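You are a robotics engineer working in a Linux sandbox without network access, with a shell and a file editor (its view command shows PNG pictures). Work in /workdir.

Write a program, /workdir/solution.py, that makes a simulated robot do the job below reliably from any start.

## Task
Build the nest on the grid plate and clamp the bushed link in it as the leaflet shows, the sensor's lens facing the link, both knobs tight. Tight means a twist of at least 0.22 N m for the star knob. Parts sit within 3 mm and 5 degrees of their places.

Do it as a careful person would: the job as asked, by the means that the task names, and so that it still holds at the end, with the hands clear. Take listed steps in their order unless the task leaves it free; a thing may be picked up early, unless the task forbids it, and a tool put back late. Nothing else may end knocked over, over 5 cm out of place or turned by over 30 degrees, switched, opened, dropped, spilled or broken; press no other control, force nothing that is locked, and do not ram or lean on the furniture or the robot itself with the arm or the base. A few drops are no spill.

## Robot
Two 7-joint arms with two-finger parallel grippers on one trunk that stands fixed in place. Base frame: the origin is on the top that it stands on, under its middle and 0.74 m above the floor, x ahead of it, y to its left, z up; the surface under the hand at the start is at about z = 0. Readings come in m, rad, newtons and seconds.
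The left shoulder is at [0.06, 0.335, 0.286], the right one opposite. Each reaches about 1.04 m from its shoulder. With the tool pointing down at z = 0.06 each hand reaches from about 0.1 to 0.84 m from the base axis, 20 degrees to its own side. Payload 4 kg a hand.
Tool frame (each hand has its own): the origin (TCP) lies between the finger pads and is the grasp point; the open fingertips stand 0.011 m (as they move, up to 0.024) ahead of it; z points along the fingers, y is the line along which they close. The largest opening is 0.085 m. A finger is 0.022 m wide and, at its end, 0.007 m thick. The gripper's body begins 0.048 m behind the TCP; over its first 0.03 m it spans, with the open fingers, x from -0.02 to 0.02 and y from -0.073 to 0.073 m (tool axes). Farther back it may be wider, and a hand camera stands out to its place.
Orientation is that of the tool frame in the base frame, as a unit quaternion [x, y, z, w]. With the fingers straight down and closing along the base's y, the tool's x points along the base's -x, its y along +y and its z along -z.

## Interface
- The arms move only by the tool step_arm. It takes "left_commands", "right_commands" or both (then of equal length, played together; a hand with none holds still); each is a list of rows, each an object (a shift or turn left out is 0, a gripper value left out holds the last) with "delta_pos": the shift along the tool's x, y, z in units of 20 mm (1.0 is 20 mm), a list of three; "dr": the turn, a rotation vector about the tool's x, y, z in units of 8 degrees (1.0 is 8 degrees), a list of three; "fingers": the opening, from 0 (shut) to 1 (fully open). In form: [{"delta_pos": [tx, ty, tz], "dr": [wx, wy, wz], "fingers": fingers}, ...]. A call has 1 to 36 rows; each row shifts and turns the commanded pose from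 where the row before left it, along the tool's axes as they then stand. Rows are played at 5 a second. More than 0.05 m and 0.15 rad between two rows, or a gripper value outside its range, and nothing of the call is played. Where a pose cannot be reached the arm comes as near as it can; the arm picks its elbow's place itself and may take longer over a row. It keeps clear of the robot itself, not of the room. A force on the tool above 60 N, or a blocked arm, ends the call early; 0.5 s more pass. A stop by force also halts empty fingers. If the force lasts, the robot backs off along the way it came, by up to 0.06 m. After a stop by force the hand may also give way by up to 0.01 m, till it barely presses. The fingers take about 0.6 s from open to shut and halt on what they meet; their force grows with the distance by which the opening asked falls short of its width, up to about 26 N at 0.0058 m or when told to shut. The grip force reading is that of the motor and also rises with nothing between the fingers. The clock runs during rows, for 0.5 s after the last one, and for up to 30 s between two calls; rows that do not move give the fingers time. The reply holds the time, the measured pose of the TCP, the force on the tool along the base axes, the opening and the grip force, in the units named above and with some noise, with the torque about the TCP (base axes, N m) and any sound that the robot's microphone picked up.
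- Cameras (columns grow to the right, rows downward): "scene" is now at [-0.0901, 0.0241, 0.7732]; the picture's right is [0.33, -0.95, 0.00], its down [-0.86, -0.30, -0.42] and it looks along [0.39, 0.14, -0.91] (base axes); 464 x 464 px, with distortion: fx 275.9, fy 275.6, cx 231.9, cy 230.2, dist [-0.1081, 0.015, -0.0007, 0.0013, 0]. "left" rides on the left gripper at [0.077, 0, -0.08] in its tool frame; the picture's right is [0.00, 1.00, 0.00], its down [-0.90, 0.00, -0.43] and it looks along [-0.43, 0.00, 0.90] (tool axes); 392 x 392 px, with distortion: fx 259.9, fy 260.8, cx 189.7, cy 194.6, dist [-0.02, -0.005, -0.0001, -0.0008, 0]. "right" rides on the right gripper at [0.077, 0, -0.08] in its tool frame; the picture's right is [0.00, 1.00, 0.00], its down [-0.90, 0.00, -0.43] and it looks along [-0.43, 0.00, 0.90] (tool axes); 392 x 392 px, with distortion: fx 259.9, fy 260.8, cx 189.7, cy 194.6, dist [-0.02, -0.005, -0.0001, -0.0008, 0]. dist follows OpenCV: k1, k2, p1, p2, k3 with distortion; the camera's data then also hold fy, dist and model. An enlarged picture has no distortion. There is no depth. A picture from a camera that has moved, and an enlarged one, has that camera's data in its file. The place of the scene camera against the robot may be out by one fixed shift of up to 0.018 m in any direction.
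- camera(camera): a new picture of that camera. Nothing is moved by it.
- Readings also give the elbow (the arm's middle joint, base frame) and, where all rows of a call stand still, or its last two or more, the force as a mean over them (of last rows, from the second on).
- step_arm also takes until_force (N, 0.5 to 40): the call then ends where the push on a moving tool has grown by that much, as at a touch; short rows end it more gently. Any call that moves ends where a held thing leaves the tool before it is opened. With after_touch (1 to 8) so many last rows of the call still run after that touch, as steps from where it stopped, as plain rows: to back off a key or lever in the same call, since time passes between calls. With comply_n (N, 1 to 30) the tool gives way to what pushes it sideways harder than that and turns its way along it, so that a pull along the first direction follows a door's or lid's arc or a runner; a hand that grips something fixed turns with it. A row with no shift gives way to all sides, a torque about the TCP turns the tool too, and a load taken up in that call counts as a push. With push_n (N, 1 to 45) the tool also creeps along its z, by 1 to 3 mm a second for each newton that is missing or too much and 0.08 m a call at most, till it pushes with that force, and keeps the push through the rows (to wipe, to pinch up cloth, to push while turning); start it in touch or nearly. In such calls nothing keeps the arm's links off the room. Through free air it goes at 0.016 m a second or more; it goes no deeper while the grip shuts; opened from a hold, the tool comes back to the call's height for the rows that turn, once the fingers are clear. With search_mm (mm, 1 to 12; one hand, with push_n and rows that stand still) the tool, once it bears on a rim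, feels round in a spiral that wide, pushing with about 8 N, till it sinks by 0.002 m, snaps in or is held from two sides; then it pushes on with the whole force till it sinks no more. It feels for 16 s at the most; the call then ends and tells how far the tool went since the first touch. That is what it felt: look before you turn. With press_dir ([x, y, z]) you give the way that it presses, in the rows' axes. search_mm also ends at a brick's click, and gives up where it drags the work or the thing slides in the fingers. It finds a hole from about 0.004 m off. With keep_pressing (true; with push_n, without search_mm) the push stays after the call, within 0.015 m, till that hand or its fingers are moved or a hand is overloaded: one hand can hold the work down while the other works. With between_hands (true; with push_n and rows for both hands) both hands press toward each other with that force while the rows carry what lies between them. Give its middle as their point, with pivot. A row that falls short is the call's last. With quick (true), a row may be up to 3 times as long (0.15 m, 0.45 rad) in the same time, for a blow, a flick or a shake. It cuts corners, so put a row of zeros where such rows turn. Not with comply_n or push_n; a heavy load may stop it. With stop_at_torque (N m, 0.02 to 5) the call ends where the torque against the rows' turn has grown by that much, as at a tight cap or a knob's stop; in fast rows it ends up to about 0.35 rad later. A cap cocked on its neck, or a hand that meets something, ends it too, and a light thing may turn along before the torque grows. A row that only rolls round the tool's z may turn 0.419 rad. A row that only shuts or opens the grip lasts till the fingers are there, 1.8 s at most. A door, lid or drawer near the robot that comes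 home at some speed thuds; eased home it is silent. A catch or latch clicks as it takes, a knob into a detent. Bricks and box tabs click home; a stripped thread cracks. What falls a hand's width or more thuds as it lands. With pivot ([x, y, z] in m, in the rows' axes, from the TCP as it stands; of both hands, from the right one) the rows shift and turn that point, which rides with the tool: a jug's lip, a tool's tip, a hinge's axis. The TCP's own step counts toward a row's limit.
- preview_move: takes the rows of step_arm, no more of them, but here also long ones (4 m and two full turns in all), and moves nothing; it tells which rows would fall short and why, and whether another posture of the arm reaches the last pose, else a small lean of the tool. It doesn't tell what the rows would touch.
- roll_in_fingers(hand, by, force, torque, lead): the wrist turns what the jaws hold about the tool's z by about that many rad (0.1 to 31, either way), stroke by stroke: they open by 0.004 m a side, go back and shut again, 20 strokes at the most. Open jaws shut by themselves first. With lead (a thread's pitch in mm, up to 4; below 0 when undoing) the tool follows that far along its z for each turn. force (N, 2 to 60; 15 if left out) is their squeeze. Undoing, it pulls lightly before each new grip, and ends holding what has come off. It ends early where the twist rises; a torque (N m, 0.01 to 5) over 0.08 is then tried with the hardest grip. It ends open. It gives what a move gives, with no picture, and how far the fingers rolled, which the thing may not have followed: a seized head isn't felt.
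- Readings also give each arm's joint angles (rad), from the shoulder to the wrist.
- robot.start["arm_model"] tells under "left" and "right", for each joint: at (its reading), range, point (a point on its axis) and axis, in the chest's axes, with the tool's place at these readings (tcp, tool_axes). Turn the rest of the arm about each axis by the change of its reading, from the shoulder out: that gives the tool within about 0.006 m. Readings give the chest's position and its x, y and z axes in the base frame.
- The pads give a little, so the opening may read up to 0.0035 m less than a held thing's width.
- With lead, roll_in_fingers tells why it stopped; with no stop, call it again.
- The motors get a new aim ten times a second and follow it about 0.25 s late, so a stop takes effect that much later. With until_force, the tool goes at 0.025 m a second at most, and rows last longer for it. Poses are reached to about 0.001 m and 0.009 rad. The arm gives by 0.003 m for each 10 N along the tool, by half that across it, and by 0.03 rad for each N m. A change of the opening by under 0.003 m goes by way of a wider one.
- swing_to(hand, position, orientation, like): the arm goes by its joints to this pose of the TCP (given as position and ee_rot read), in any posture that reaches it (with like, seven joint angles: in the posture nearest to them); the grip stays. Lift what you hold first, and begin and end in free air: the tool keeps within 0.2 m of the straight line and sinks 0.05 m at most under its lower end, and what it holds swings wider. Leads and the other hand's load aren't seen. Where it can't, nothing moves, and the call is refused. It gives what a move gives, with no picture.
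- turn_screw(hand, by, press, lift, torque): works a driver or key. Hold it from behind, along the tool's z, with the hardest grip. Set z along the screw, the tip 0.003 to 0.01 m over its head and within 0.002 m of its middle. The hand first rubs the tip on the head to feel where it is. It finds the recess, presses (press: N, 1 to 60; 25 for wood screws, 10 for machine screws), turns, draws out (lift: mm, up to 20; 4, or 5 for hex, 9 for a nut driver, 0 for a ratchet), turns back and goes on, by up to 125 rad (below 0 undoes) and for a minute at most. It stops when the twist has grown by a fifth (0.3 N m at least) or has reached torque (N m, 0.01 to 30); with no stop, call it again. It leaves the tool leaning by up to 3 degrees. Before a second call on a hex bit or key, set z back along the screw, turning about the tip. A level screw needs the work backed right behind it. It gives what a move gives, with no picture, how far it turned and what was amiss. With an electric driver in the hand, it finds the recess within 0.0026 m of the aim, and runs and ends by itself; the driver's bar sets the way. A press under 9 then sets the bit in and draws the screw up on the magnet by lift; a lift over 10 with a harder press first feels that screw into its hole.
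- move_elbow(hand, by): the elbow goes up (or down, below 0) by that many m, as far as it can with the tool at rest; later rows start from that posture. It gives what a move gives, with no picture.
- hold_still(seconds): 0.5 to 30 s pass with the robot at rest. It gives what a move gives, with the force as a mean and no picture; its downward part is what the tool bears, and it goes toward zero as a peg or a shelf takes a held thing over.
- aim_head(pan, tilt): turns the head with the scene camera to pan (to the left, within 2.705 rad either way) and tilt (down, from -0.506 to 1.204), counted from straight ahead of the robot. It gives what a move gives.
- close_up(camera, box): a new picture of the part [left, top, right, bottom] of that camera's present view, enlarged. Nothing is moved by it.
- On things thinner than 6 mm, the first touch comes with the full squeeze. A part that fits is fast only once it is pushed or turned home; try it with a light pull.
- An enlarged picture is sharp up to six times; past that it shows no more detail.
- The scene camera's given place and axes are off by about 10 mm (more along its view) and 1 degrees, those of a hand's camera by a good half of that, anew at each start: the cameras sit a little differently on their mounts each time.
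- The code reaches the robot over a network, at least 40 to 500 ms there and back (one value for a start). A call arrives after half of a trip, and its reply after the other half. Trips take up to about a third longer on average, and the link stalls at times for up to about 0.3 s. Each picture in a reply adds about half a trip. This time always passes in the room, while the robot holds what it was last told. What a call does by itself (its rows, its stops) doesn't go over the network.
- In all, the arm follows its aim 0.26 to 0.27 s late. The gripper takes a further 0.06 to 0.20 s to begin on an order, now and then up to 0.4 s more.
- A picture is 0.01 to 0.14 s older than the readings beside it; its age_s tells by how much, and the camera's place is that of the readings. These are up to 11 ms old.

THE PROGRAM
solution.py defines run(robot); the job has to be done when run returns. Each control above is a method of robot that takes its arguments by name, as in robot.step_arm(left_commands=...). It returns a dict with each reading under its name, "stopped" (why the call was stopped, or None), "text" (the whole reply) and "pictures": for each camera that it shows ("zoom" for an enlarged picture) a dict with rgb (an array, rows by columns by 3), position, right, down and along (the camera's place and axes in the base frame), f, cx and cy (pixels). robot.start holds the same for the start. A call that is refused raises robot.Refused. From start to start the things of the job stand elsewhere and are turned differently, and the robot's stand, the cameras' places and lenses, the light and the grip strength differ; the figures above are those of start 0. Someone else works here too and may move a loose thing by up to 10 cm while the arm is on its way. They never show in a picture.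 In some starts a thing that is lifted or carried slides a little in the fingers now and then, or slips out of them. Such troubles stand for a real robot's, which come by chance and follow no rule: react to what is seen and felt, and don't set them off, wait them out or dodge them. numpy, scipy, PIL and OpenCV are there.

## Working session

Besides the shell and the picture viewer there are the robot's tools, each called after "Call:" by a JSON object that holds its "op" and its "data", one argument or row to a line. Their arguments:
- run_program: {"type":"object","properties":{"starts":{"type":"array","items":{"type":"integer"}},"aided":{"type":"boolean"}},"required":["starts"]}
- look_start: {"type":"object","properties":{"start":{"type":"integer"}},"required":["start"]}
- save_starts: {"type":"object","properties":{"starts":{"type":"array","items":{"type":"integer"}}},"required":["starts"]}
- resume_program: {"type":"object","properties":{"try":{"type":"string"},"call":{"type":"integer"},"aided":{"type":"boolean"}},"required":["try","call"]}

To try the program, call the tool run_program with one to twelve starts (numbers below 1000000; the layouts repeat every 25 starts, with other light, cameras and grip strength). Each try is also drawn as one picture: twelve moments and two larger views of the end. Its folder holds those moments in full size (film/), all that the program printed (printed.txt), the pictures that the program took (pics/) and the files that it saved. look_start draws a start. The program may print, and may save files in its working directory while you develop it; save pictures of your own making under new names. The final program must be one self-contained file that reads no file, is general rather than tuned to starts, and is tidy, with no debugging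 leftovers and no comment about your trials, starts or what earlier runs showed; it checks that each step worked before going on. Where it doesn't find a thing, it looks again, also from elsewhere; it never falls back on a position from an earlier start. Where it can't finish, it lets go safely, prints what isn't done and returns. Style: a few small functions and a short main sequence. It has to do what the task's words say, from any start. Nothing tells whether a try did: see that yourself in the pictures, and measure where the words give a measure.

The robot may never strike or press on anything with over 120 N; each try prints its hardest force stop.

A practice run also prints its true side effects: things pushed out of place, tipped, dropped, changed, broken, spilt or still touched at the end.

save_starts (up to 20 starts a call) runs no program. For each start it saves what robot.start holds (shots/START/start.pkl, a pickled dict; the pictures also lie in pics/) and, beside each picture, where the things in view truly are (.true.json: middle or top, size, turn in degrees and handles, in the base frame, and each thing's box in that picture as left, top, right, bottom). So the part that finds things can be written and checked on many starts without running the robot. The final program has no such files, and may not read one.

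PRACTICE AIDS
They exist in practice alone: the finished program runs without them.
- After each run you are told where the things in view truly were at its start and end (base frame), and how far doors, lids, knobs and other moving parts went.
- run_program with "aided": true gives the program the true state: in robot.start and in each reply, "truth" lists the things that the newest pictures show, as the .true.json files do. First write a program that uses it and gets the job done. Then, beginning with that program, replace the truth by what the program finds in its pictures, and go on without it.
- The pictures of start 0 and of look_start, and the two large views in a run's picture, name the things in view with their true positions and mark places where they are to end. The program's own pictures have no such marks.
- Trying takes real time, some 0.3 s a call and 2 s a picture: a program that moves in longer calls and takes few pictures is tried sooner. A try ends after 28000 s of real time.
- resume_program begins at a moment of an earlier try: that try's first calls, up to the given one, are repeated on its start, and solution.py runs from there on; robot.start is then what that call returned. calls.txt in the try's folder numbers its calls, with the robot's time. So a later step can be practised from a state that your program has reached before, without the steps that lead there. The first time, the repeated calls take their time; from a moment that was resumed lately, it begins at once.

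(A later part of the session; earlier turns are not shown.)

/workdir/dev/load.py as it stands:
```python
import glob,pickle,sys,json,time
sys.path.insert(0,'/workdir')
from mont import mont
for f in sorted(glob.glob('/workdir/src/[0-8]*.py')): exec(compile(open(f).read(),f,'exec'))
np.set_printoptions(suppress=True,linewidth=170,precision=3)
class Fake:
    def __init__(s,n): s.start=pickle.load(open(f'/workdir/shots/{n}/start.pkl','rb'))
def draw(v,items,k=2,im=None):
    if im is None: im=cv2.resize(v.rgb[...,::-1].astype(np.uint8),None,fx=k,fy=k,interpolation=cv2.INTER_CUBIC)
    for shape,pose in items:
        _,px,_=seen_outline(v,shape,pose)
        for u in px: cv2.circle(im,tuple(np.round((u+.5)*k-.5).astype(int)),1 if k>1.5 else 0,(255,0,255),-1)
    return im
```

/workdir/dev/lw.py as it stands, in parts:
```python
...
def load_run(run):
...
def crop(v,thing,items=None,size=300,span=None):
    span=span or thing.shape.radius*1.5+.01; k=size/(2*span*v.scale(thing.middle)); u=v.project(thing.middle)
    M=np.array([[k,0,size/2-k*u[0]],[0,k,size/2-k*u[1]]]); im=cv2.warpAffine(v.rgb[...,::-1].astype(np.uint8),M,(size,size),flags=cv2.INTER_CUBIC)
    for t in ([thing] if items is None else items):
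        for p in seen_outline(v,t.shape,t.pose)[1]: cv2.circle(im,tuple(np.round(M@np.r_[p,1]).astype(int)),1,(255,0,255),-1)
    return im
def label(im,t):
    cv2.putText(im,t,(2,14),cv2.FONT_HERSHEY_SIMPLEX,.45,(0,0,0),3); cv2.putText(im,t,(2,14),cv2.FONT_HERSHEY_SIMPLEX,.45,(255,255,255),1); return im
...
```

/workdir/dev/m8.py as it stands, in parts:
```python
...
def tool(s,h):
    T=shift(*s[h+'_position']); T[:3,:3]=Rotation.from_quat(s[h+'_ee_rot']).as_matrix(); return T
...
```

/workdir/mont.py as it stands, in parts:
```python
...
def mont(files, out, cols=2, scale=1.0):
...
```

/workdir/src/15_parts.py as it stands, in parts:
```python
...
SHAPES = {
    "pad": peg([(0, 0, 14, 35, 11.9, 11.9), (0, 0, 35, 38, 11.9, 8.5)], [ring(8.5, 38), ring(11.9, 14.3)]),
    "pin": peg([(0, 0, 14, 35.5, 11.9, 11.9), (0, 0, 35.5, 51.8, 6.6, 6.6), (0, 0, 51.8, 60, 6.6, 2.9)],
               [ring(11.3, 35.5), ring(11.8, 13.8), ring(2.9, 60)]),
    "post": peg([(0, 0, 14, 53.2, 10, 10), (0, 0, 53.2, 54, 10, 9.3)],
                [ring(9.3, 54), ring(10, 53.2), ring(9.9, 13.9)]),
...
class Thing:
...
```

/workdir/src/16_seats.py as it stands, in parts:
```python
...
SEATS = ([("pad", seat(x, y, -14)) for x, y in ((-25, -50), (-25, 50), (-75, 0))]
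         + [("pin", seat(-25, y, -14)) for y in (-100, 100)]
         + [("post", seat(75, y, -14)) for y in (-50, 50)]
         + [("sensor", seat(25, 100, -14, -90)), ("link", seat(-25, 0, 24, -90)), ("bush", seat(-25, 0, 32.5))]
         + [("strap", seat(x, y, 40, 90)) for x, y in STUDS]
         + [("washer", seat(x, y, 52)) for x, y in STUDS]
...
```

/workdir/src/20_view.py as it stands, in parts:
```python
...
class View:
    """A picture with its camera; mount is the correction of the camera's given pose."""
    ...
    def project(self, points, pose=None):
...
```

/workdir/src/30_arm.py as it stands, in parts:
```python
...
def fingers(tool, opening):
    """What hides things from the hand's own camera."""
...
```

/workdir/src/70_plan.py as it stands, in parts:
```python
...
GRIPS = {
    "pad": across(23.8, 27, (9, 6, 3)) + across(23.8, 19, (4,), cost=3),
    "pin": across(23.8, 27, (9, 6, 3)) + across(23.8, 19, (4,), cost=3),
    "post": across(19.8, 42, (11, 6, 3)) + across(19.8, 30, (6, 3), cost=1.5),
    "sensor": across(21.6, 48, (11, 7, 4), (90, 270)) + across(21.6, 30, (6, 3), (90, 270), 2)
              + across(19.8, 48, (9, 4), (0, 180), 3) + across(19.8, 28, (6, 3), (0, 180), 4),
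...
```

```bash
cd /workdir && grep -h "inhand\|> see_grip\|< see_grip\|< next_plan" runs/010_start*/debug.txt | awk '/next_plan/{k=$7; sub(/\[.*/,"",k); next} /inhand/{print k, $0}' | sort -s -k1,1 | awk '{ $2="";$3=""; print }' | awk '$1=="sensor"||$1=="link"||$1=="post"' | head -120
```

```text
link   88 inhand 0.80 [-0.7 -0.1 -0.3] [-0.2 -0.2 -0.1]
link   89 inhand 0.75 [-0.6 -0.1 -0.5] [-0.1 -0.2 -0.1]
link   106 inhand 0.62 [-0.2 -0.1 6.3] [ 0.9 -1.1 -0. ]
link   107 inhand 0.70 [ 0.1 0.1 -0.2] [-0.1 0. -0. ]
link   99 inhand 0.70 [-0.2 0.2 0.2] [-0.2 0.2 -0.5]
link   102 inhand 0.69 [-0.2 0.2 -0.5] [-0.2 -0.2 -0. ]
link   105 inhand 0.67 [-0.3 0.1 -0.2] [-0. -0. 0.2]
link   108 inhand 0.62 [-0.2 0. -0.5] [ 0.2 -0.2 0. ]
link   111 inhand 0.68 [-0. 0.1 0.1] [-0.1 0.4 0.1]
link   114 inhand 0.69 [-0.9 0. 0.7] [ 0.1 -0.2 0.4]
link   117 inhand 0.63 [ 0.1 0.2 -0.4] [-0.2 -0.1 -0.2]
link   120 inhand 0.66 [-1.5 0.1 0.8] [-0.1 -3.8 0.1]
link   123 inhand 0.68 [-0.8 -0.1 0.1] [ 0.2 -0.7 0.1]
link   126 inhand 0.73 [-0.1 0. -0.3] [ 0. 0.3 -0. ]
link   105 inhand 0.58 [-0.6 0.3 0.4] [-0.4 -0.6 -0.2]
link   105 inhand 0.28 [ 6.7 -0.8 -9.1] [ 1.1 -4.3 1.4]
link   105 inhand 0.44 [ 11.5 0.3 -12.8] [0.4 1.1 0.2]
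link   105 inhand 0.24 [ 4.2 0.1 -3.9] [ 0. -1.4 1.1]
link   105 inhand 0.58 [ 5.4 0.4 -7.6] [-0.4 -6.6 -0.2]
link   105 inhand 0.46 [ 4.5 0.4 -6.3] [-0.7 -6.9 -0.3]
link   105 inhand 0.24 [ 3.1 0.4 -5. ] [1.1 0.5 2.8]
link   105 inhand 0.28 [ 1. -0.6 -2.9] [-0.7 -5.5 -0.2]
link   105 inhand 0.31 [ 4.3 0.4 -6.5] [ 2.3 0.6 -1. ]
link   106 inhand 0.60 [ 0. -0. 0.5] [0. 1.1 0. ]
link   109 inhand 0.70 [ 0.3 0. -0.6] [ 0. -0.2 -0.1]
link   110 inhand 0.69 [ 0.3 0.1 -0.7] [ 0.1 -0.2 -0.1]
link   120 inhand 0.67 [-0.9 -0. -0.1] [-0.2 -0.2 0.1]
link   121 inhand 0.67 [-0.7 -0.1 -0.3] [-0.1 -0.2 0.2]
link   109 inhand 0.71 [ 0.1 0.2 -0.8] [ 0.3 -0.3 -0.1]
link   110 inhand 0.65 [ 0. 0.2 -0.7] [ 0.2 -0.5 -0.1]
post   72 inhand 0.70 [-0.3 -0.2 0.4] [-0.3 0.5 0. ]
post   73 inhand 0.78 [-0.4 -0.2 0.9] [-0.2 0.2 0. ]
post   77 inhand 0.75 [-0.3 -0.2 -0. ] [-0.5 0.5 0.1]
post   78 inhand 0.76 [-0.1 -0.1 -0.4] [-0.6 -0.8 0.1]
post   80 inhand 0.65 [-0.3 0.1 0.1] [ 0.3 0.2 -0. ]
post   81 inhand 0.71 [-0.6 0.1 0.6] [ 0.4 -0.3 0. ]
post   85 inhand 0.72 [-0.1 -0.1 -0. ] [ 0.8 0.1 -0. ]
post   86 inhand 0.67 [-0.6 -0.2 1. ] [ 0.6 1.6 -0. ]
post   84 inhand 0.66 [-0.1 -0.1 -0. ] [ 0.8 0.5 -0. ]
post   85 inhand 0.75 [-0. -0. 0.1] [ 0.8 0.3 -0. ]
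post   89 inhand 0.66 [ 0.2 0.1 -0.4] [-0.6 -0. 0.1]
post   90 inhand 0.75 [ 0.1 0.2 -0.3] [-0.3 -0.7 0. ]
post   71 inhand 0.55 [-0.4 0.3 0.4] [ 0.4 0.6 -0.1]
post   71 inhand 0.49 [ 7.8 0.2 -11.4] [-0.1 1.3 0. ]
post   71 inhand 0.24 [-1.3 0.1 3.1] [0.5 4.3 0.2]
post   71 inhand 0.24 [-1.7 0.2 3.1] [0.2 6.9 0. ]
post   71 inhand 0.24 [-2.3 -0. 2. ] [0.5 4.8 0.1]
post   71 inhand 0.50 [ 7.9 0.2 -11.7] [-0.1 3.4 0. ]
post   71 inhand 0.27 [-2.1 0.1 2.6] [ 0.5 -5.2 0.1]
post   71 inhand 0.31 [-0.9 -0.1 3.2] [1.6 4.4 0.1]
post   71 inhand 0.23 [0.2 0.1 1.7] [-0.3 7.5 -0.1]
post   72 inhand 0.57 [-0.5 0.3 0.8] [ 0.3 0. -0.1]
post   72 inhand 0.23 [-0.7 0.2 0.8] [0.3 2. 0.1]
post   72 inhand 0.23 [-1.8 0.5 0.8] [0.2 2. 0.1]
post   72 inhand 0.18 [-0.6 0.1 0.2] [-0.3 2.6 -0.1]
post   72 inhand 0.55 [ 6.4 0.2 -10.3] [ 0.1 0.6 -0. ]
post   72 inhand 0.23 [1.3 0.3 2.1] [0.4 9.6 0.1]
post   72 inhand 0.27 [-0.8 0. 2.3] [ 0.3 -4.4 0.1]
post   72 inhand 0.29 [-2.7 -0. 2.6] [-0.3 -7.5 -0.1]
post   72 inhand 0.28 [0.1 1. 4.4] [-0.4 0.7 -0.2]
post   95 inhand 0.49 [ 0.9 0. -0.7] [ 0.2 -0.4 -0.1]
post   95 inhand 0.21 [-1.9 0.4 0. ] [-0.4 -1. -0. ]
post   95 inhand 0.37 [ 3. -0.2 -0.7] [ 0. 14.7 -0. ]
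post   95 inhand 0.25 [ 1.8 -0.2 -0.4] [0. 1.2 0. ]
post   95 inhand 0.37 [ 0.7 -0.1 0.2] [-0.2 3.6 -0.2]
post   95 inhand 0.26 [ 1.8 -0.1 -0.5] [0.1 0.6 0. ]
post   95 inhand 0.37 [ 0.1 -0.2 0.7] [-0.2 3.1 -0.2]
post   95 inhand 0.25 [-0.5 -0.3 0.8] [0.1 2.6 0. ]
post   95 inhand 0.26 [-0.2 -0.3 0.1] [ 0.1 -1.1 0. ]
post   96 inhand 0.59 [ 0.4 0.1 -0. ] [ 0.3 -0.7 -0.2]
post   96 inhand 0.41 [ 2.4 -0.5 -0.3] [-0.6 14.8 0.5]
post   96 inhand 0.21 [3.9 0. 0.9] [0.2 5.1 0. ]
post   96 inhand 0.20 [ 1.6 0. -0.2] [0.7 1. 0.1]
post   96 inhand 0.43 [ 2.5 -0.6 -0.4] [-0.8 14.8 0.6]
post   96 inhand 0.39 [ 1.5 -0.6 -0.9] [-0.3 8.8 0.3]
post   96 inhand 0.59 [ 2.3 0.1 -2. ] [ 0.3 5.2 -0.2]
post   96 inhand 0.22 [-1.8 0.3 2.3] [-0.3 2.6 -0. ]
post   96 inhand 0.29 [-0.3 0.2 2.3] [ 0.1 -2.1 0. ]
post   94 inhand 0.65 [-0. -0.1 -0.5] [ 0.3 -0.6 0. ]
post   95 inhand 0.70 [-1.1 -0.2 1.2] [-0.1 1.9 0. ]
post   99 inhand 0.72 [-0.7 -0.1 -0.1] [ 0.8 0.5 -0. ]
post   100 inhand 0.74 [-0.4 -0.2 -0.4] [0.6 0.1 0. ]
post   132 inhand 0.74 [-0.3 0.1 0.6] [-0.1 0.1 -0. ]
post   133 inhand 0.71 [-0.2 0. 0.6] [-0.2 -0. -0. ]
post   137 inhand 0.76 [ 0.4 0.3 -0.3] [-0.2 0.2 -0.4]
post   141 inhand 0.71 [-0.4 -0.1 0.2] [ 0.4 -0.1 0. ]
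post   142 inhand 0.74 [-0.1 -0. -0.2] [ 0.5 -0.6 0. ]
post   100 inhand 0.71 [-0.5 0.1 -0.1] [-0.8 -0.4 -0. ]
post   101 inhand 0.64 [-1.2 0. 0.9] [-0.7 1.1 0. ]
post   105 inhand 0.68 [ 0.8 0. -0.5] [-0.2 -0.4 -0. ]
post   106 inhand 0.72 [-1.1 -0.1 2.4] [-0.3 2.8 0. ]
post   88 inhand 0.65 [-0.9 0.2 1.2] [-0.5 1.9 0. ]
post   89 inhand 0.66 [ 0.1 0.2 -0.2] [-0.6 -0.1 -0. ]
post   93 inhand 0.61 [-0.5 -0. -0.1] [ 0.8 0. -0. ]
post   94 inhand 0.70 [-0.5 0. 0. ] [ 0.8 0. -0. ]
sensor   82 inhand 0.73 [ 3.3 -0.2 -7.5] [-0.7 -2.9 -0. ]
sensor   83 inhand 0.69 [ 0.6 -0.1 -1. ] [0.3 0.8 0.1]
sensor   84 inhand 0.62 [-2.2 -0.1 3.1] [-0.5 -1.9 -0.6]
sensor   90 inhand 0.75 [ 2.7 0.1 -6.4] [-0.3 -3. -0.2]
sensor   91 inhand 0.70 [ 0.7 0. -1. ] [ 0.1 -0. 0.1]
sensor   92 inhand 0.60 [ 0.6 0.2 -0.4] [-0.2 -0.4 -0.3]
sensor   92 inhand 0.61 [ 5.5 -0.7 -9.1] [ 0.2 0.4 -0.7]
sensor   92 inhand 0.62 [ 5.6 -0.6 -7.2] [ 0.4 3.3 -0.8]
sensor   92 inhand 0.52 [ 7. 0.1 -10.1] [-0.9 0.7 -0.5]
sensor   92 inhand 0.62 [ 3.6 -0.6 -9.2] [ 0.4 -2.7 -0.8]
sensor   92 inhand 0.64 [ 6. -0.7 -7.7] [ 0.2 5.6 -0.4]
sensor   92 inhand 0.65 [ 4.8 -0.1 -6.1] [0.1 1.1 0.1]
sensor   92 inhand 0.60 [ 4.6 -0.1 -8.8] [-1.2 -2.4 -0.3]
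sensor   92 inhand 0.52 [ 1.3 -0.2 -1.7] [-1. 4.4 -0.2]
sensor   93 inhand 0.73 [-0.8 0. -2.4] [-0. -5. -0.]
sensor   94 inhand 0.76 [ 0. -0. -1.7] [ 0. -2.1 0.1]
sensor   99 inhand 0.77 [0.3 0.1 0.3] [-0.3 1.4 -0. ]
sensor   100 inhand 0.66 [ 1. -0.1 0.8] [-0.1 1.2 0.2]
sensor   101 inhand 0.72 [ 0.2 -0. -0.2] [-0. 0.3 0.1]
sensor   94 inhand 0.63 [ 0.5 0.4 -1.2] [-0.4 0.7 -0.2]
sensor   95 inhand 0.67 [ 0.9 0.4 -1. ] [-1. 0.1 0.3]
sensor   100 inhand 0.69 [ 0.4 0.1 -0.7] [-0.1 -0.7 0.7]
sensor   101 inhand 0.71 [ 0.2 0.5 -0.4] [-0.8 -0.7 0.1]
sensor   104 inhand 0.78 [ 1.2 0.1 -1.3] [ 0.3 -2.1 -0.1]
sensor   105 inhand 0.75 [ 1.2 -0. -1.4] [ 0.2 -2.3 -0. ]
```

```bash
cd /workdir && cat > dev/t16.py <<'E'
exec(open('/workdir/dev/load.py').read()); exec(open('/workdir/dev/lw.py').read())
kind=sys.argv[1]; ims=[]
for run in sorted(glob.glob('/workdir/runs/%s_start*'%(sys.argv[2] if len(sys.argv)>2 else '010'))):
    d,V=load_run(run.split('/')[-1]); n=0; last=-9
    for v in V:
        if v.tag=='see_grip' and v.cam in v.e['grips'] and v.e['grips'][v.cam][0]==kind:
            first=v.i-last>1; last=v.i
            if not first: continue
            n+=1
            if n>2: break
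            t=Thing(kind,v.tool@v.e['grips'][v.cam][1])
            ims.append(label(crop(v,t,size=400,span=t.shape.radius*1.1),'%s %d'%(run[-7:],v.i)))
cv2.imwrite('/workdir/v/a.png',mont(ims[:12],4))
E
OMP_NUM_THREADS=1 python3 dev/t16.py sensor; cat mont.py
```

```text
import sys, cv2, numpy as np
def mont(files, out, cols=2, scale=1.0):
    ims=[cv2.imread(f) if isinstance(f,str) else f for f in files]
    ims=[cv2.resize(i,None,fx=scale,fy=scale,interpolation=cv2.INTER_CUBIC if scale>1 else cv2.INTER_AREA) for i in ims]
    h=max(i.shape[0] for i in ims); w=max(i.shape[1] for i in ims)
    rows=(len(ims)+cols-1)//cols
    M=np.zeros((rows*h,cols*w,3),np.uint8)
    for k,i in enumerate(ims):
        M[k//cols*h:k//cols*h+i.shape[0],k%cols*w:k%cols*w+i.shape[1]]=i
    cv2.imwrite(out,M)
if __name__=="__main__":
    mont(sys.argv[4:],sys.argv[1],int(sys.argv[2]),float(sys.argv[3]))Traceback (most recent call last):
  File "/workdir/dev/t16.py", line 13, in <module>
    cv2.imwrite('/workdir/v/a.png',mont(ims[:12],4))
                                   ~~~~^^^^^^^^^^^^
  File "/workdir/mont.py", line 10, in mont
    cv2.imwrite(out,M)
    ~~~~~~~~~~~^^^^^^^
cv2.error: OpenCV(4.12.0) :-1: error: (-5:Bad argument) in function 'imwrite'
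> Overload resolution failed:
>  - Expected 'filename' to be a str or path-like object
>  - Expected 'filename' to be a str or path-like object
```

View /workdir/v/a.png

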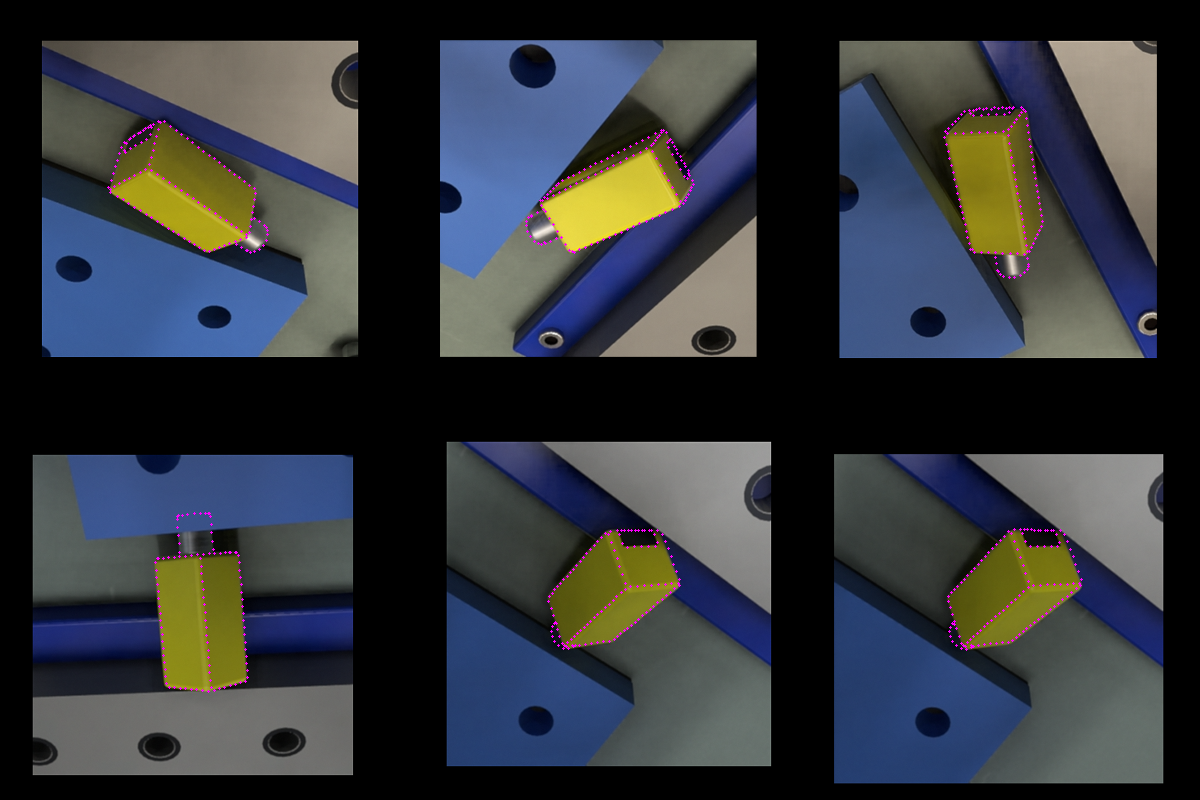

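```bash
cd /workdir && sed -i "s#cv2.imwrite('/workdir/v/a.png',mont(ims\[:12\],4))#mont(ims[:12],'/workdir/v/a.png',4)#" dev/t16.py && OMP_NUM_THREADS=1 python3 dev/t16.py sensor
```

```text
(no output)
```

View /workdir/v/a.png

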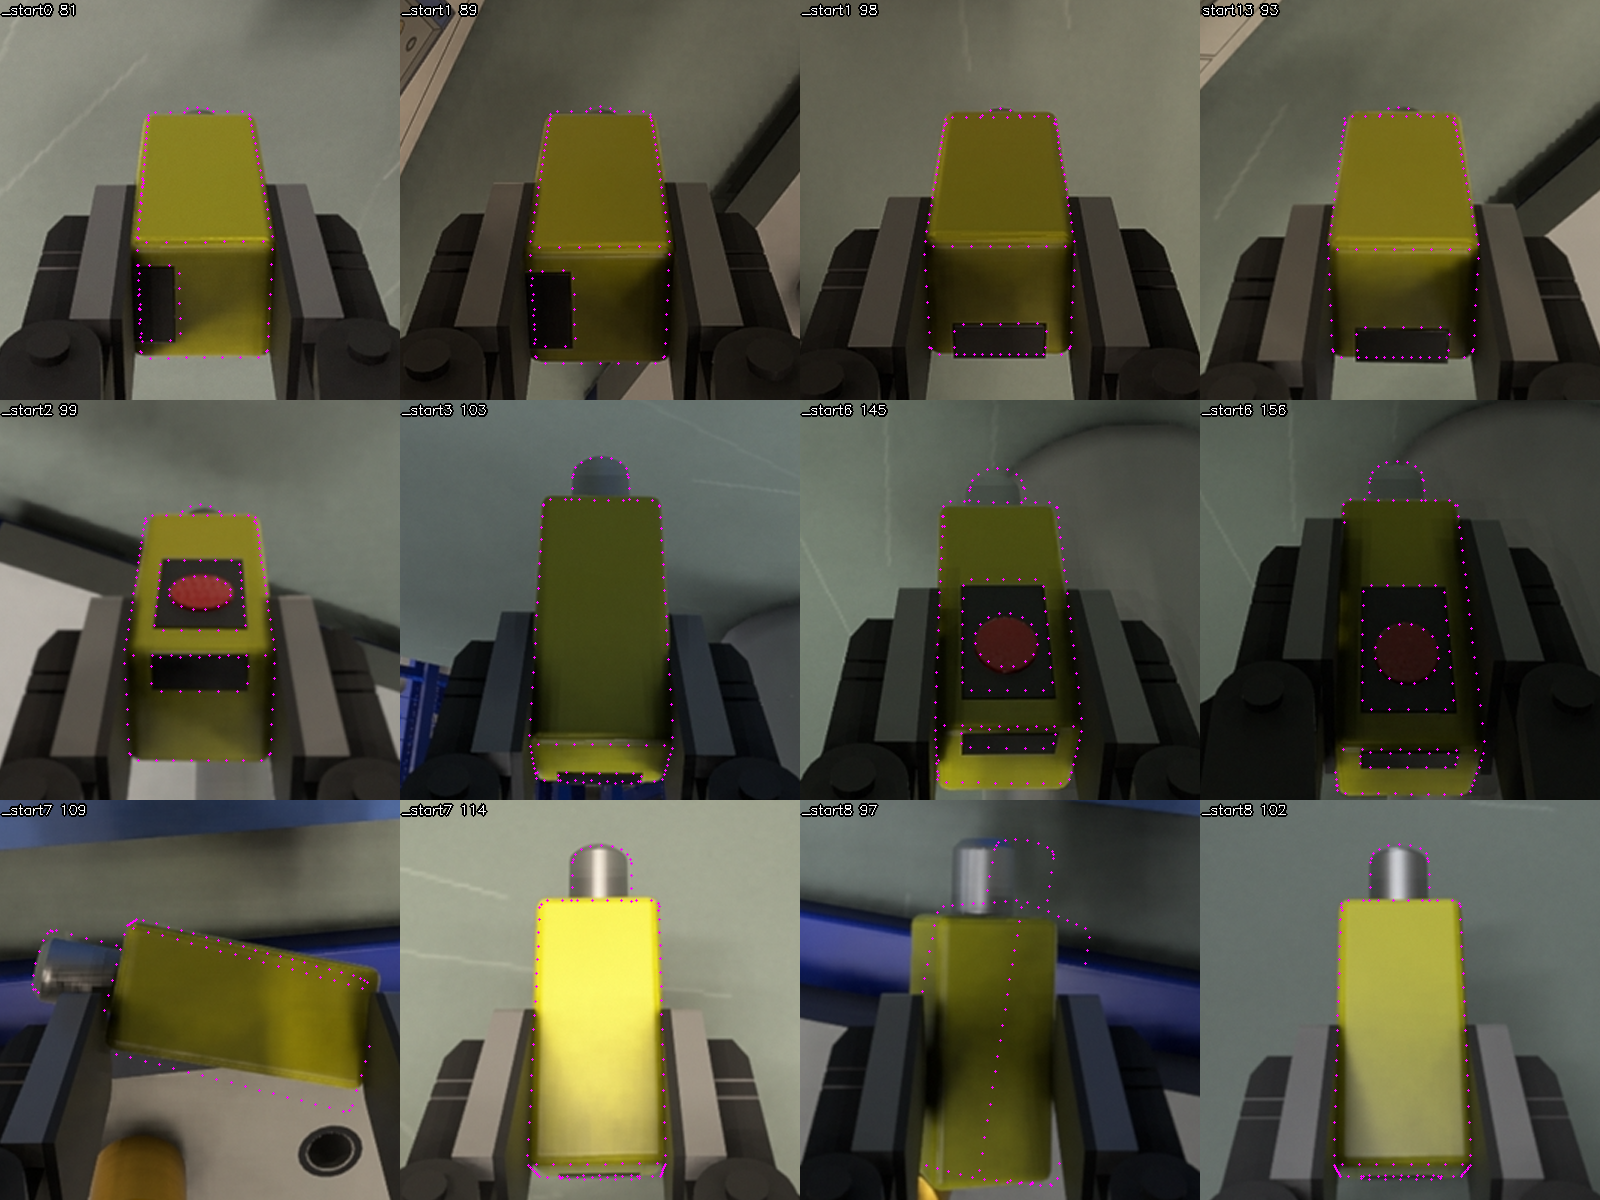

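```bash
cd /workdir && python3 - <<'E'
import json,glob
for f in sorted(glob.glob('shots/0/pics/*scene.true.json')+glob.glob('shots/0/*scene*.true.json'))[:1]:
    d=json.load(open(f))
    for t in (d if isinstance(d,list) else d.get('things',d)):
        print({k:v for k,v in t.items() if k!='box'})
E
grep -A6 "> take plan sensor" runs/010_start{0,1,2,13}/debug.txt | grep -v "sight\|study" | head -5; for s in 0 1 2 13; do awk '/> take/{k=$0} /step_arm/{if(k~/sensor/) l=$0} /> see_grip/{if(k~/sensor/ && l){print k; print l; l=""; k=""}}' runs/010_start$s/debug.txt; done; cat dev/m10.py
```

```text
{'name': 'rest pad', 'centre': [0.247, 0.39, 0.019], 'size': [0.024, 0.024, 0.038], 'yaw': 144.0, 'tilt': 0, 'foot_top_z': [0.0, 0.038]}
{'name': 'part sensor', 'centre': [0.612, 0.585, 0.03], 'size': [0.022, 0.022, 0.06], 'yaw': -53.0, 'tilt': 0, 'foot_top_z': [0.0, 0.06]}
{'name': 'locating pin', 'centre': [0.561, 0.433, 0.03], 'size': [0.024, 0.024, 0.06], 'yaw': 92.0, 'tilt': 0, 'foot_top_z': [0.0, 0.06]}
{'name': 'heel post', 'centre': [0.355, 0.356, 0.027], 'size': [0.02, 0.02, 0.054], 'yaw': -50.0, 'tilt': 0, 'foot_top_z': [0.0, 0.054]}
{'name': 'heel post', 'centre': [0.482, 0.148, 0.027], 'size': [0.02, 0.02, 0.054], 'yaw': 15.0, 'tilt': 0, 'foot_top_z': [0.0, 0.054]}
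{'name': 'alloy link', 'centre': [0.185, -0.186, 0.017], 'size': [0.234, 0.088, 0.034], 'yaw': -103.0, 'tilt': 0, 'foot_top_z': [0.0, 0.034]}
{'name': 'orange bush', 'centre': [0.325, 0.672, 0.018], 'size': [0.036, 0.036, 0.035], 'yaw': -85.0, 'tilt': 0, 'foot_top_z': [0.0, 0.035]}
{'name': 'clamp strap', 'centre': [0.541, -0.169, 0.006], 'size': [0.024, 0.124, 0.012], 'yaw': 42.0, 'tilt': 0, 'foot_top_z': [0.0, 0.012]}
{'name': 'thick washer', 'centre': [0.484, 0.515, 0.011], 'size': [0.026, 0.026, 0.006], 'yaw': -107.0, 'tilt': 0, 'foot_top_z': [0.008, 0.014]}
{'name': 'clamp strap', 'centre': [0.315, -0.244, 0.006], 'size': [0.024, 0.124, 0.012], 'yaw': 13.0, 'tilt': 0, 'foot_top_z': [0.0, 0.012]}
{'name': 'thick washer', 'centre': [0.467, 0.457, 0.011], 'size': [0.026, 0.026, 0.006], 'yaw': -107.0, 'tilt': 0, 'foot_top_z': [0.008, 0.014]}
{'name': 'star knob', 'centre': [0.183, 0.156, 0.011], 'size': [0.036, 0.036, 0.022], 'yaw': 83.0, 'tilt': 0, 'foot_top_z': [0.0, 0.022]}
{'name': 'star knob', 'centre': [0.416, -0.264, 0.011], 'size': [0.036, 0.036, 0.022], 'yaw': -97.0, 'tilt': 0, 'foot_top_z': [0.0, 0.022]}
{'name': 'leaflet', 'centre': [0.619, 0.175, 0.133], 'size': [0.42, 0.193, 0.265], 'yaw': -93.0, 'tilt': 0, 'foot_top_z': [0.0, 0.265]}
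{'name': 'washer stand', 'centre': [0.476, 0.486, 0.006], 'size': [0.1, 0.032, 0.012], 'yaw': -107.0, 'tilt': 0, 'foot_top_z': [0.0, 0.012]}
{'name': 'blue parts board', 'centre': [0.325, 0.495, 0.011], 'size': [0.216, 0.112, 0.022], 'yaw': -90.0, 'tilt': 0, 'foot_top_z': [0.0, 0.022]}
  733   410  79 > take  [3.399, sensor[611.9 585.1  29.9] l0 h-53, left, [3, , 0.0198, 0.0298], [, , 1]]
  755   428  81       #181 step_arm {} [611.4 583.9 113.4] F [1.0, -0.5, -0.2] open 21.9 None
  774   433  87 > take  [3.311, sensor[490.3 181.8  29.9] l0 h118, right, [3, , 0.0198, 0.0298], [, , 1]]
  793   448  89       #214 step_arm {} [490.6 180.2 114.6] F [0.1, -0.6, -0.1] open 21.7 None
 1029   588  96 > take  [3.349, sensor[101.2 135.3  29.9] l0 h2, right, [2.4, , 0.0216, 0.0316], [, , 1]]
 1054   617  98       #252 step_arm {} [103.3 135.9 119.2] F [0.3, 0.5, -0.4] open 21.8 None
  740   437  97 > take  [3.614, sensor[422.9 235.1  29.9] l0 h112, right, [2.4, , 0.0216, 0.0316], [, , 1]]
  761   454  99       #205 step_arm {} [423.3 235.4 118.3] F [0.6, -0.2, 0.1] open 22.1 None
  875   475  91 > take  [3.588, sensor[422.8 154.7  29.9] l0 h177, left, [2.4, , 0.0216, 0.0316], [, , 1]]
  893   490  93       #205 step_arm {} [423.1 154.7 118.3] F [-0.3, 0.2, -0.3] open 22.1 None
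exec(open('/workdir/dev/load.py').read()); exec(open('/workdir/dev/lv.py').read())
d,V=views_of('007_start0'); ims=[]
for v in V:
    if v.tag=='hover washer' and not v.zoom or v.tag=='survey':
        for k,p,pl in v.e['things'] if v.tag!='survey' else V[-1].e['things']:
            if k in('board','stand'):
                q,s=fit(SHAPES[k],p,[v],level(.003,.03))
                if s<.5: continue
                g=level_grid((0,0),.125,.0005,SHAPES[k].size[2] if k=='board' else .008)
                im=sample(v.rgb,v.project(place(q,g)))[...,::-1].astype(np.uint8).copy()
                if k=='board':
                    dark=(im.sum(-1)<.45*np.median(im[100:400,170:330].sum(-1)))[40:460,150:350]
                    n,l,st,c=cv2.connectedComponentsWithStats(dark.astype(np.uint8))
                    print(s,[(round((y+40)*.5-125,1),round((x+150)*.5-125,1),round(np.sqrt(a/np.pi)*.5,1)) for (x,y),a in zip(c[1:].tolist(),st[1:,4].tolist()) if 200<a<1500])
                ims.append(im)
ims+=[v.rgb[...,::-1].astype(np.uint8) for v in V if v.tag=='hand washer'][::2]
mont(ims[-8:],'v/a.png',4,.9)
```

```bash
cd /workdir && cat > dev/t17.py <<'E'
exec(open('/workdir/dev/load.py').read()); exec(open('/workdir/dev/lw.py').read())
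# collect close pictures with a good prior pose
S={}
for run in sorted(glob.glob('/workdir/runs/010_start*')):
    d,V=load_run(run.split('/')[-1]); last=-9
    for v in V:
        th=[Thing(k,p,u) for k,p,pl,u in v.e['things']]
        if v.tag=='see_grip' and v.cam in v.e['grips']:
            first=v.i-last>1; last=v.i; k,g=v.e['grips'][v.cam]
            v.things=[]
            S.setdefault(k,[]).append(('hand' if first else 'hand2',run[-7:],v,v.tool@g))
        elif v.tag in('sight','misfit') and v.zoom:
            c=[t for t in th if t.kind in GRIPS]
            if v.tag=='misfit': c=[Thing(k,d['plate']@p) for k,p in SEATS]
            t=min(c,key=lambda t:np.linalg.norm(v.project(t.middle)-len(v.rgb)/2))
            v.things=[x for x in th if np.linalg.norm(x.middle-t.middle)>.004]
            S.setdefault(t.kind,[]).append((v.tag,run[-7:],v,t.pose))
for k in S:
    for s in S[k]: s[2].e=None
pickle.dump(S,open('/tmp/close.pkl','wb')); print({k:len(v) for k,v in S.items()})
for kind in ('sensor','knob'):
    ims=[label(crop(v,Thing(kind,p),size=400,span=SHAPES[kind].radius*1.1),'%s %s'%(tag,r)) for tag,r,v,p in S[kind] if tag!='hand2' and (kind=='knob' or tag!='hand')]
    mont(ims[:12],'/workdir/v/%s.png'%kind,4)
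E
OMP_NUM_THREADS=1 python3 dev/t17.py
```

```text
bash:  4102 Killed                     OMP_NUM_THREADS=1 python3 dev/t17.py
```

View /workdir/v/sensor.png

```text
The path /workdir/v/sensor.png does not exist. Please provide a valid path.
```

View /workdir/v/knob.png

```text
The path /workdir/v/knob.png does not exist. Please provide a valid path.
```

```bash
cd /workdir && free -m | head -2; cat > dev/t17.py <<'E'
exec(open('/workdir/dev/load.py').read()); exec(open('/workdir/dev/lw.py').read())
# collect close pictures with a good prior pose
S={}
for run in sorted(glob.glob('/workdir/runs/%s_start*'%sys.argv[1])):
    d=pickle.load(open(run+'/log.pkl','rb')); last=-9
    for i,e in enumerate(d['log']):
        if e['cam']=='scene' or e['tag'] not in('see_grip','sight','misfit') or np.any(e['pic'].get('dist',0)): continue
        v=View(e['pic']); v.pose=e['pose']
        th=[Thing(k,p,u) for k,p,pl,u in e['things']]
        rec=dict(run=run.split('/')[-1],i=i,pic=e['pic'],pose=e['pose'],tool=e['tool'],white=e['white'],opening=e['rd'][e['cam']+'_opening'],things=[])
        if e['tag']=='see_grip' and e['cam'] in e['grips']:
            first=i-last>1; last=i; k,g=e['grips'][e['cam']]
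            S.setdefault(k,[]).append(dict(rec,tag='hand' if first else 'hand2',at=e['tool']@g))
        elif e['tag']!='see_grip':
            c=[t for t in th if t.kind in GRIPS]
            if e['tag']=='misfit': c=[Thing(k,d['plate']@p) for k,p in SEATS]
            t=min(c,key=lambda t:np.linalg.norm(v.project(t.middle)-len(v.rgb)/2))
            rec['things']=[(x.kind,x.pose) for x in th if np.linalg.norm(x.middle-t.middle)>.006]
            S.setdefault(t.kind,[]).append(dict(rec,tag=e['tag'],at=t.pose))
    del d
for k in S: pickle.dump(S[k],open('/tmp/close_%s_%s.pkl'%(k,sys.argv[1]),'wb'))
print({k:len(v) for k,v in S.items()})
E
cat >> dev/lw.py <<'E'
def closes(kind,tags=None):
    for f in sorted(glob.glob('/tmp/close_%s_*.pkl'%kind)):
        for r in pickle.load(open(f,'rb')):
            if tags and r['tag'] not in tags: continue
            v=View(r['pic']); v.pose=r['pose']; v.tool=r['tool']; v.white=r['white']; v.hand=[fingers(v.tool,r['opening'])]
            v.things=[Thing(k,p) for k,p in r['things']]; v.tag=r['tag']; v.name='%s %s %d'%(r['tag'],r['run'],r['i']); v.at=r['at']; v.opening=r['opening']
            yield v
E
OMP_NUM_THREADS=1 python3 dev/t17.py 010; cat > dev/t18.py <<'E'
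exec(open('/workdir/dev/load.py').read()); exec(open('/workdir/dev/lw.py').read())
kind=sys.argv[1]
ims=[label(crop(v,Thing(kind,v.at),size=400,span=SHAPES[kind].radius*1.1),v.name) for v in closes(kind,sys.argv[2:])]
mont(ims[:12],'/workdir/v/%s.png'%kind,4)
E
OMP_NUM_THREADS=1 python3 dev/t18.py sensor sight misfit; OMP_NUM_THREADS=1 python3 dev/t18.py knob sight hand misfit
```

```text
               total        used        free      shared  buff/cache   available
Mem:            3987         238        3851          13          42        3748
{'pad': 94, 'pin': 52, 'post': 58, 'sensor': 57, 'link': 38, 'bush': 18, 'strap': 39, 'washer': 37, 'knob': 50}
```

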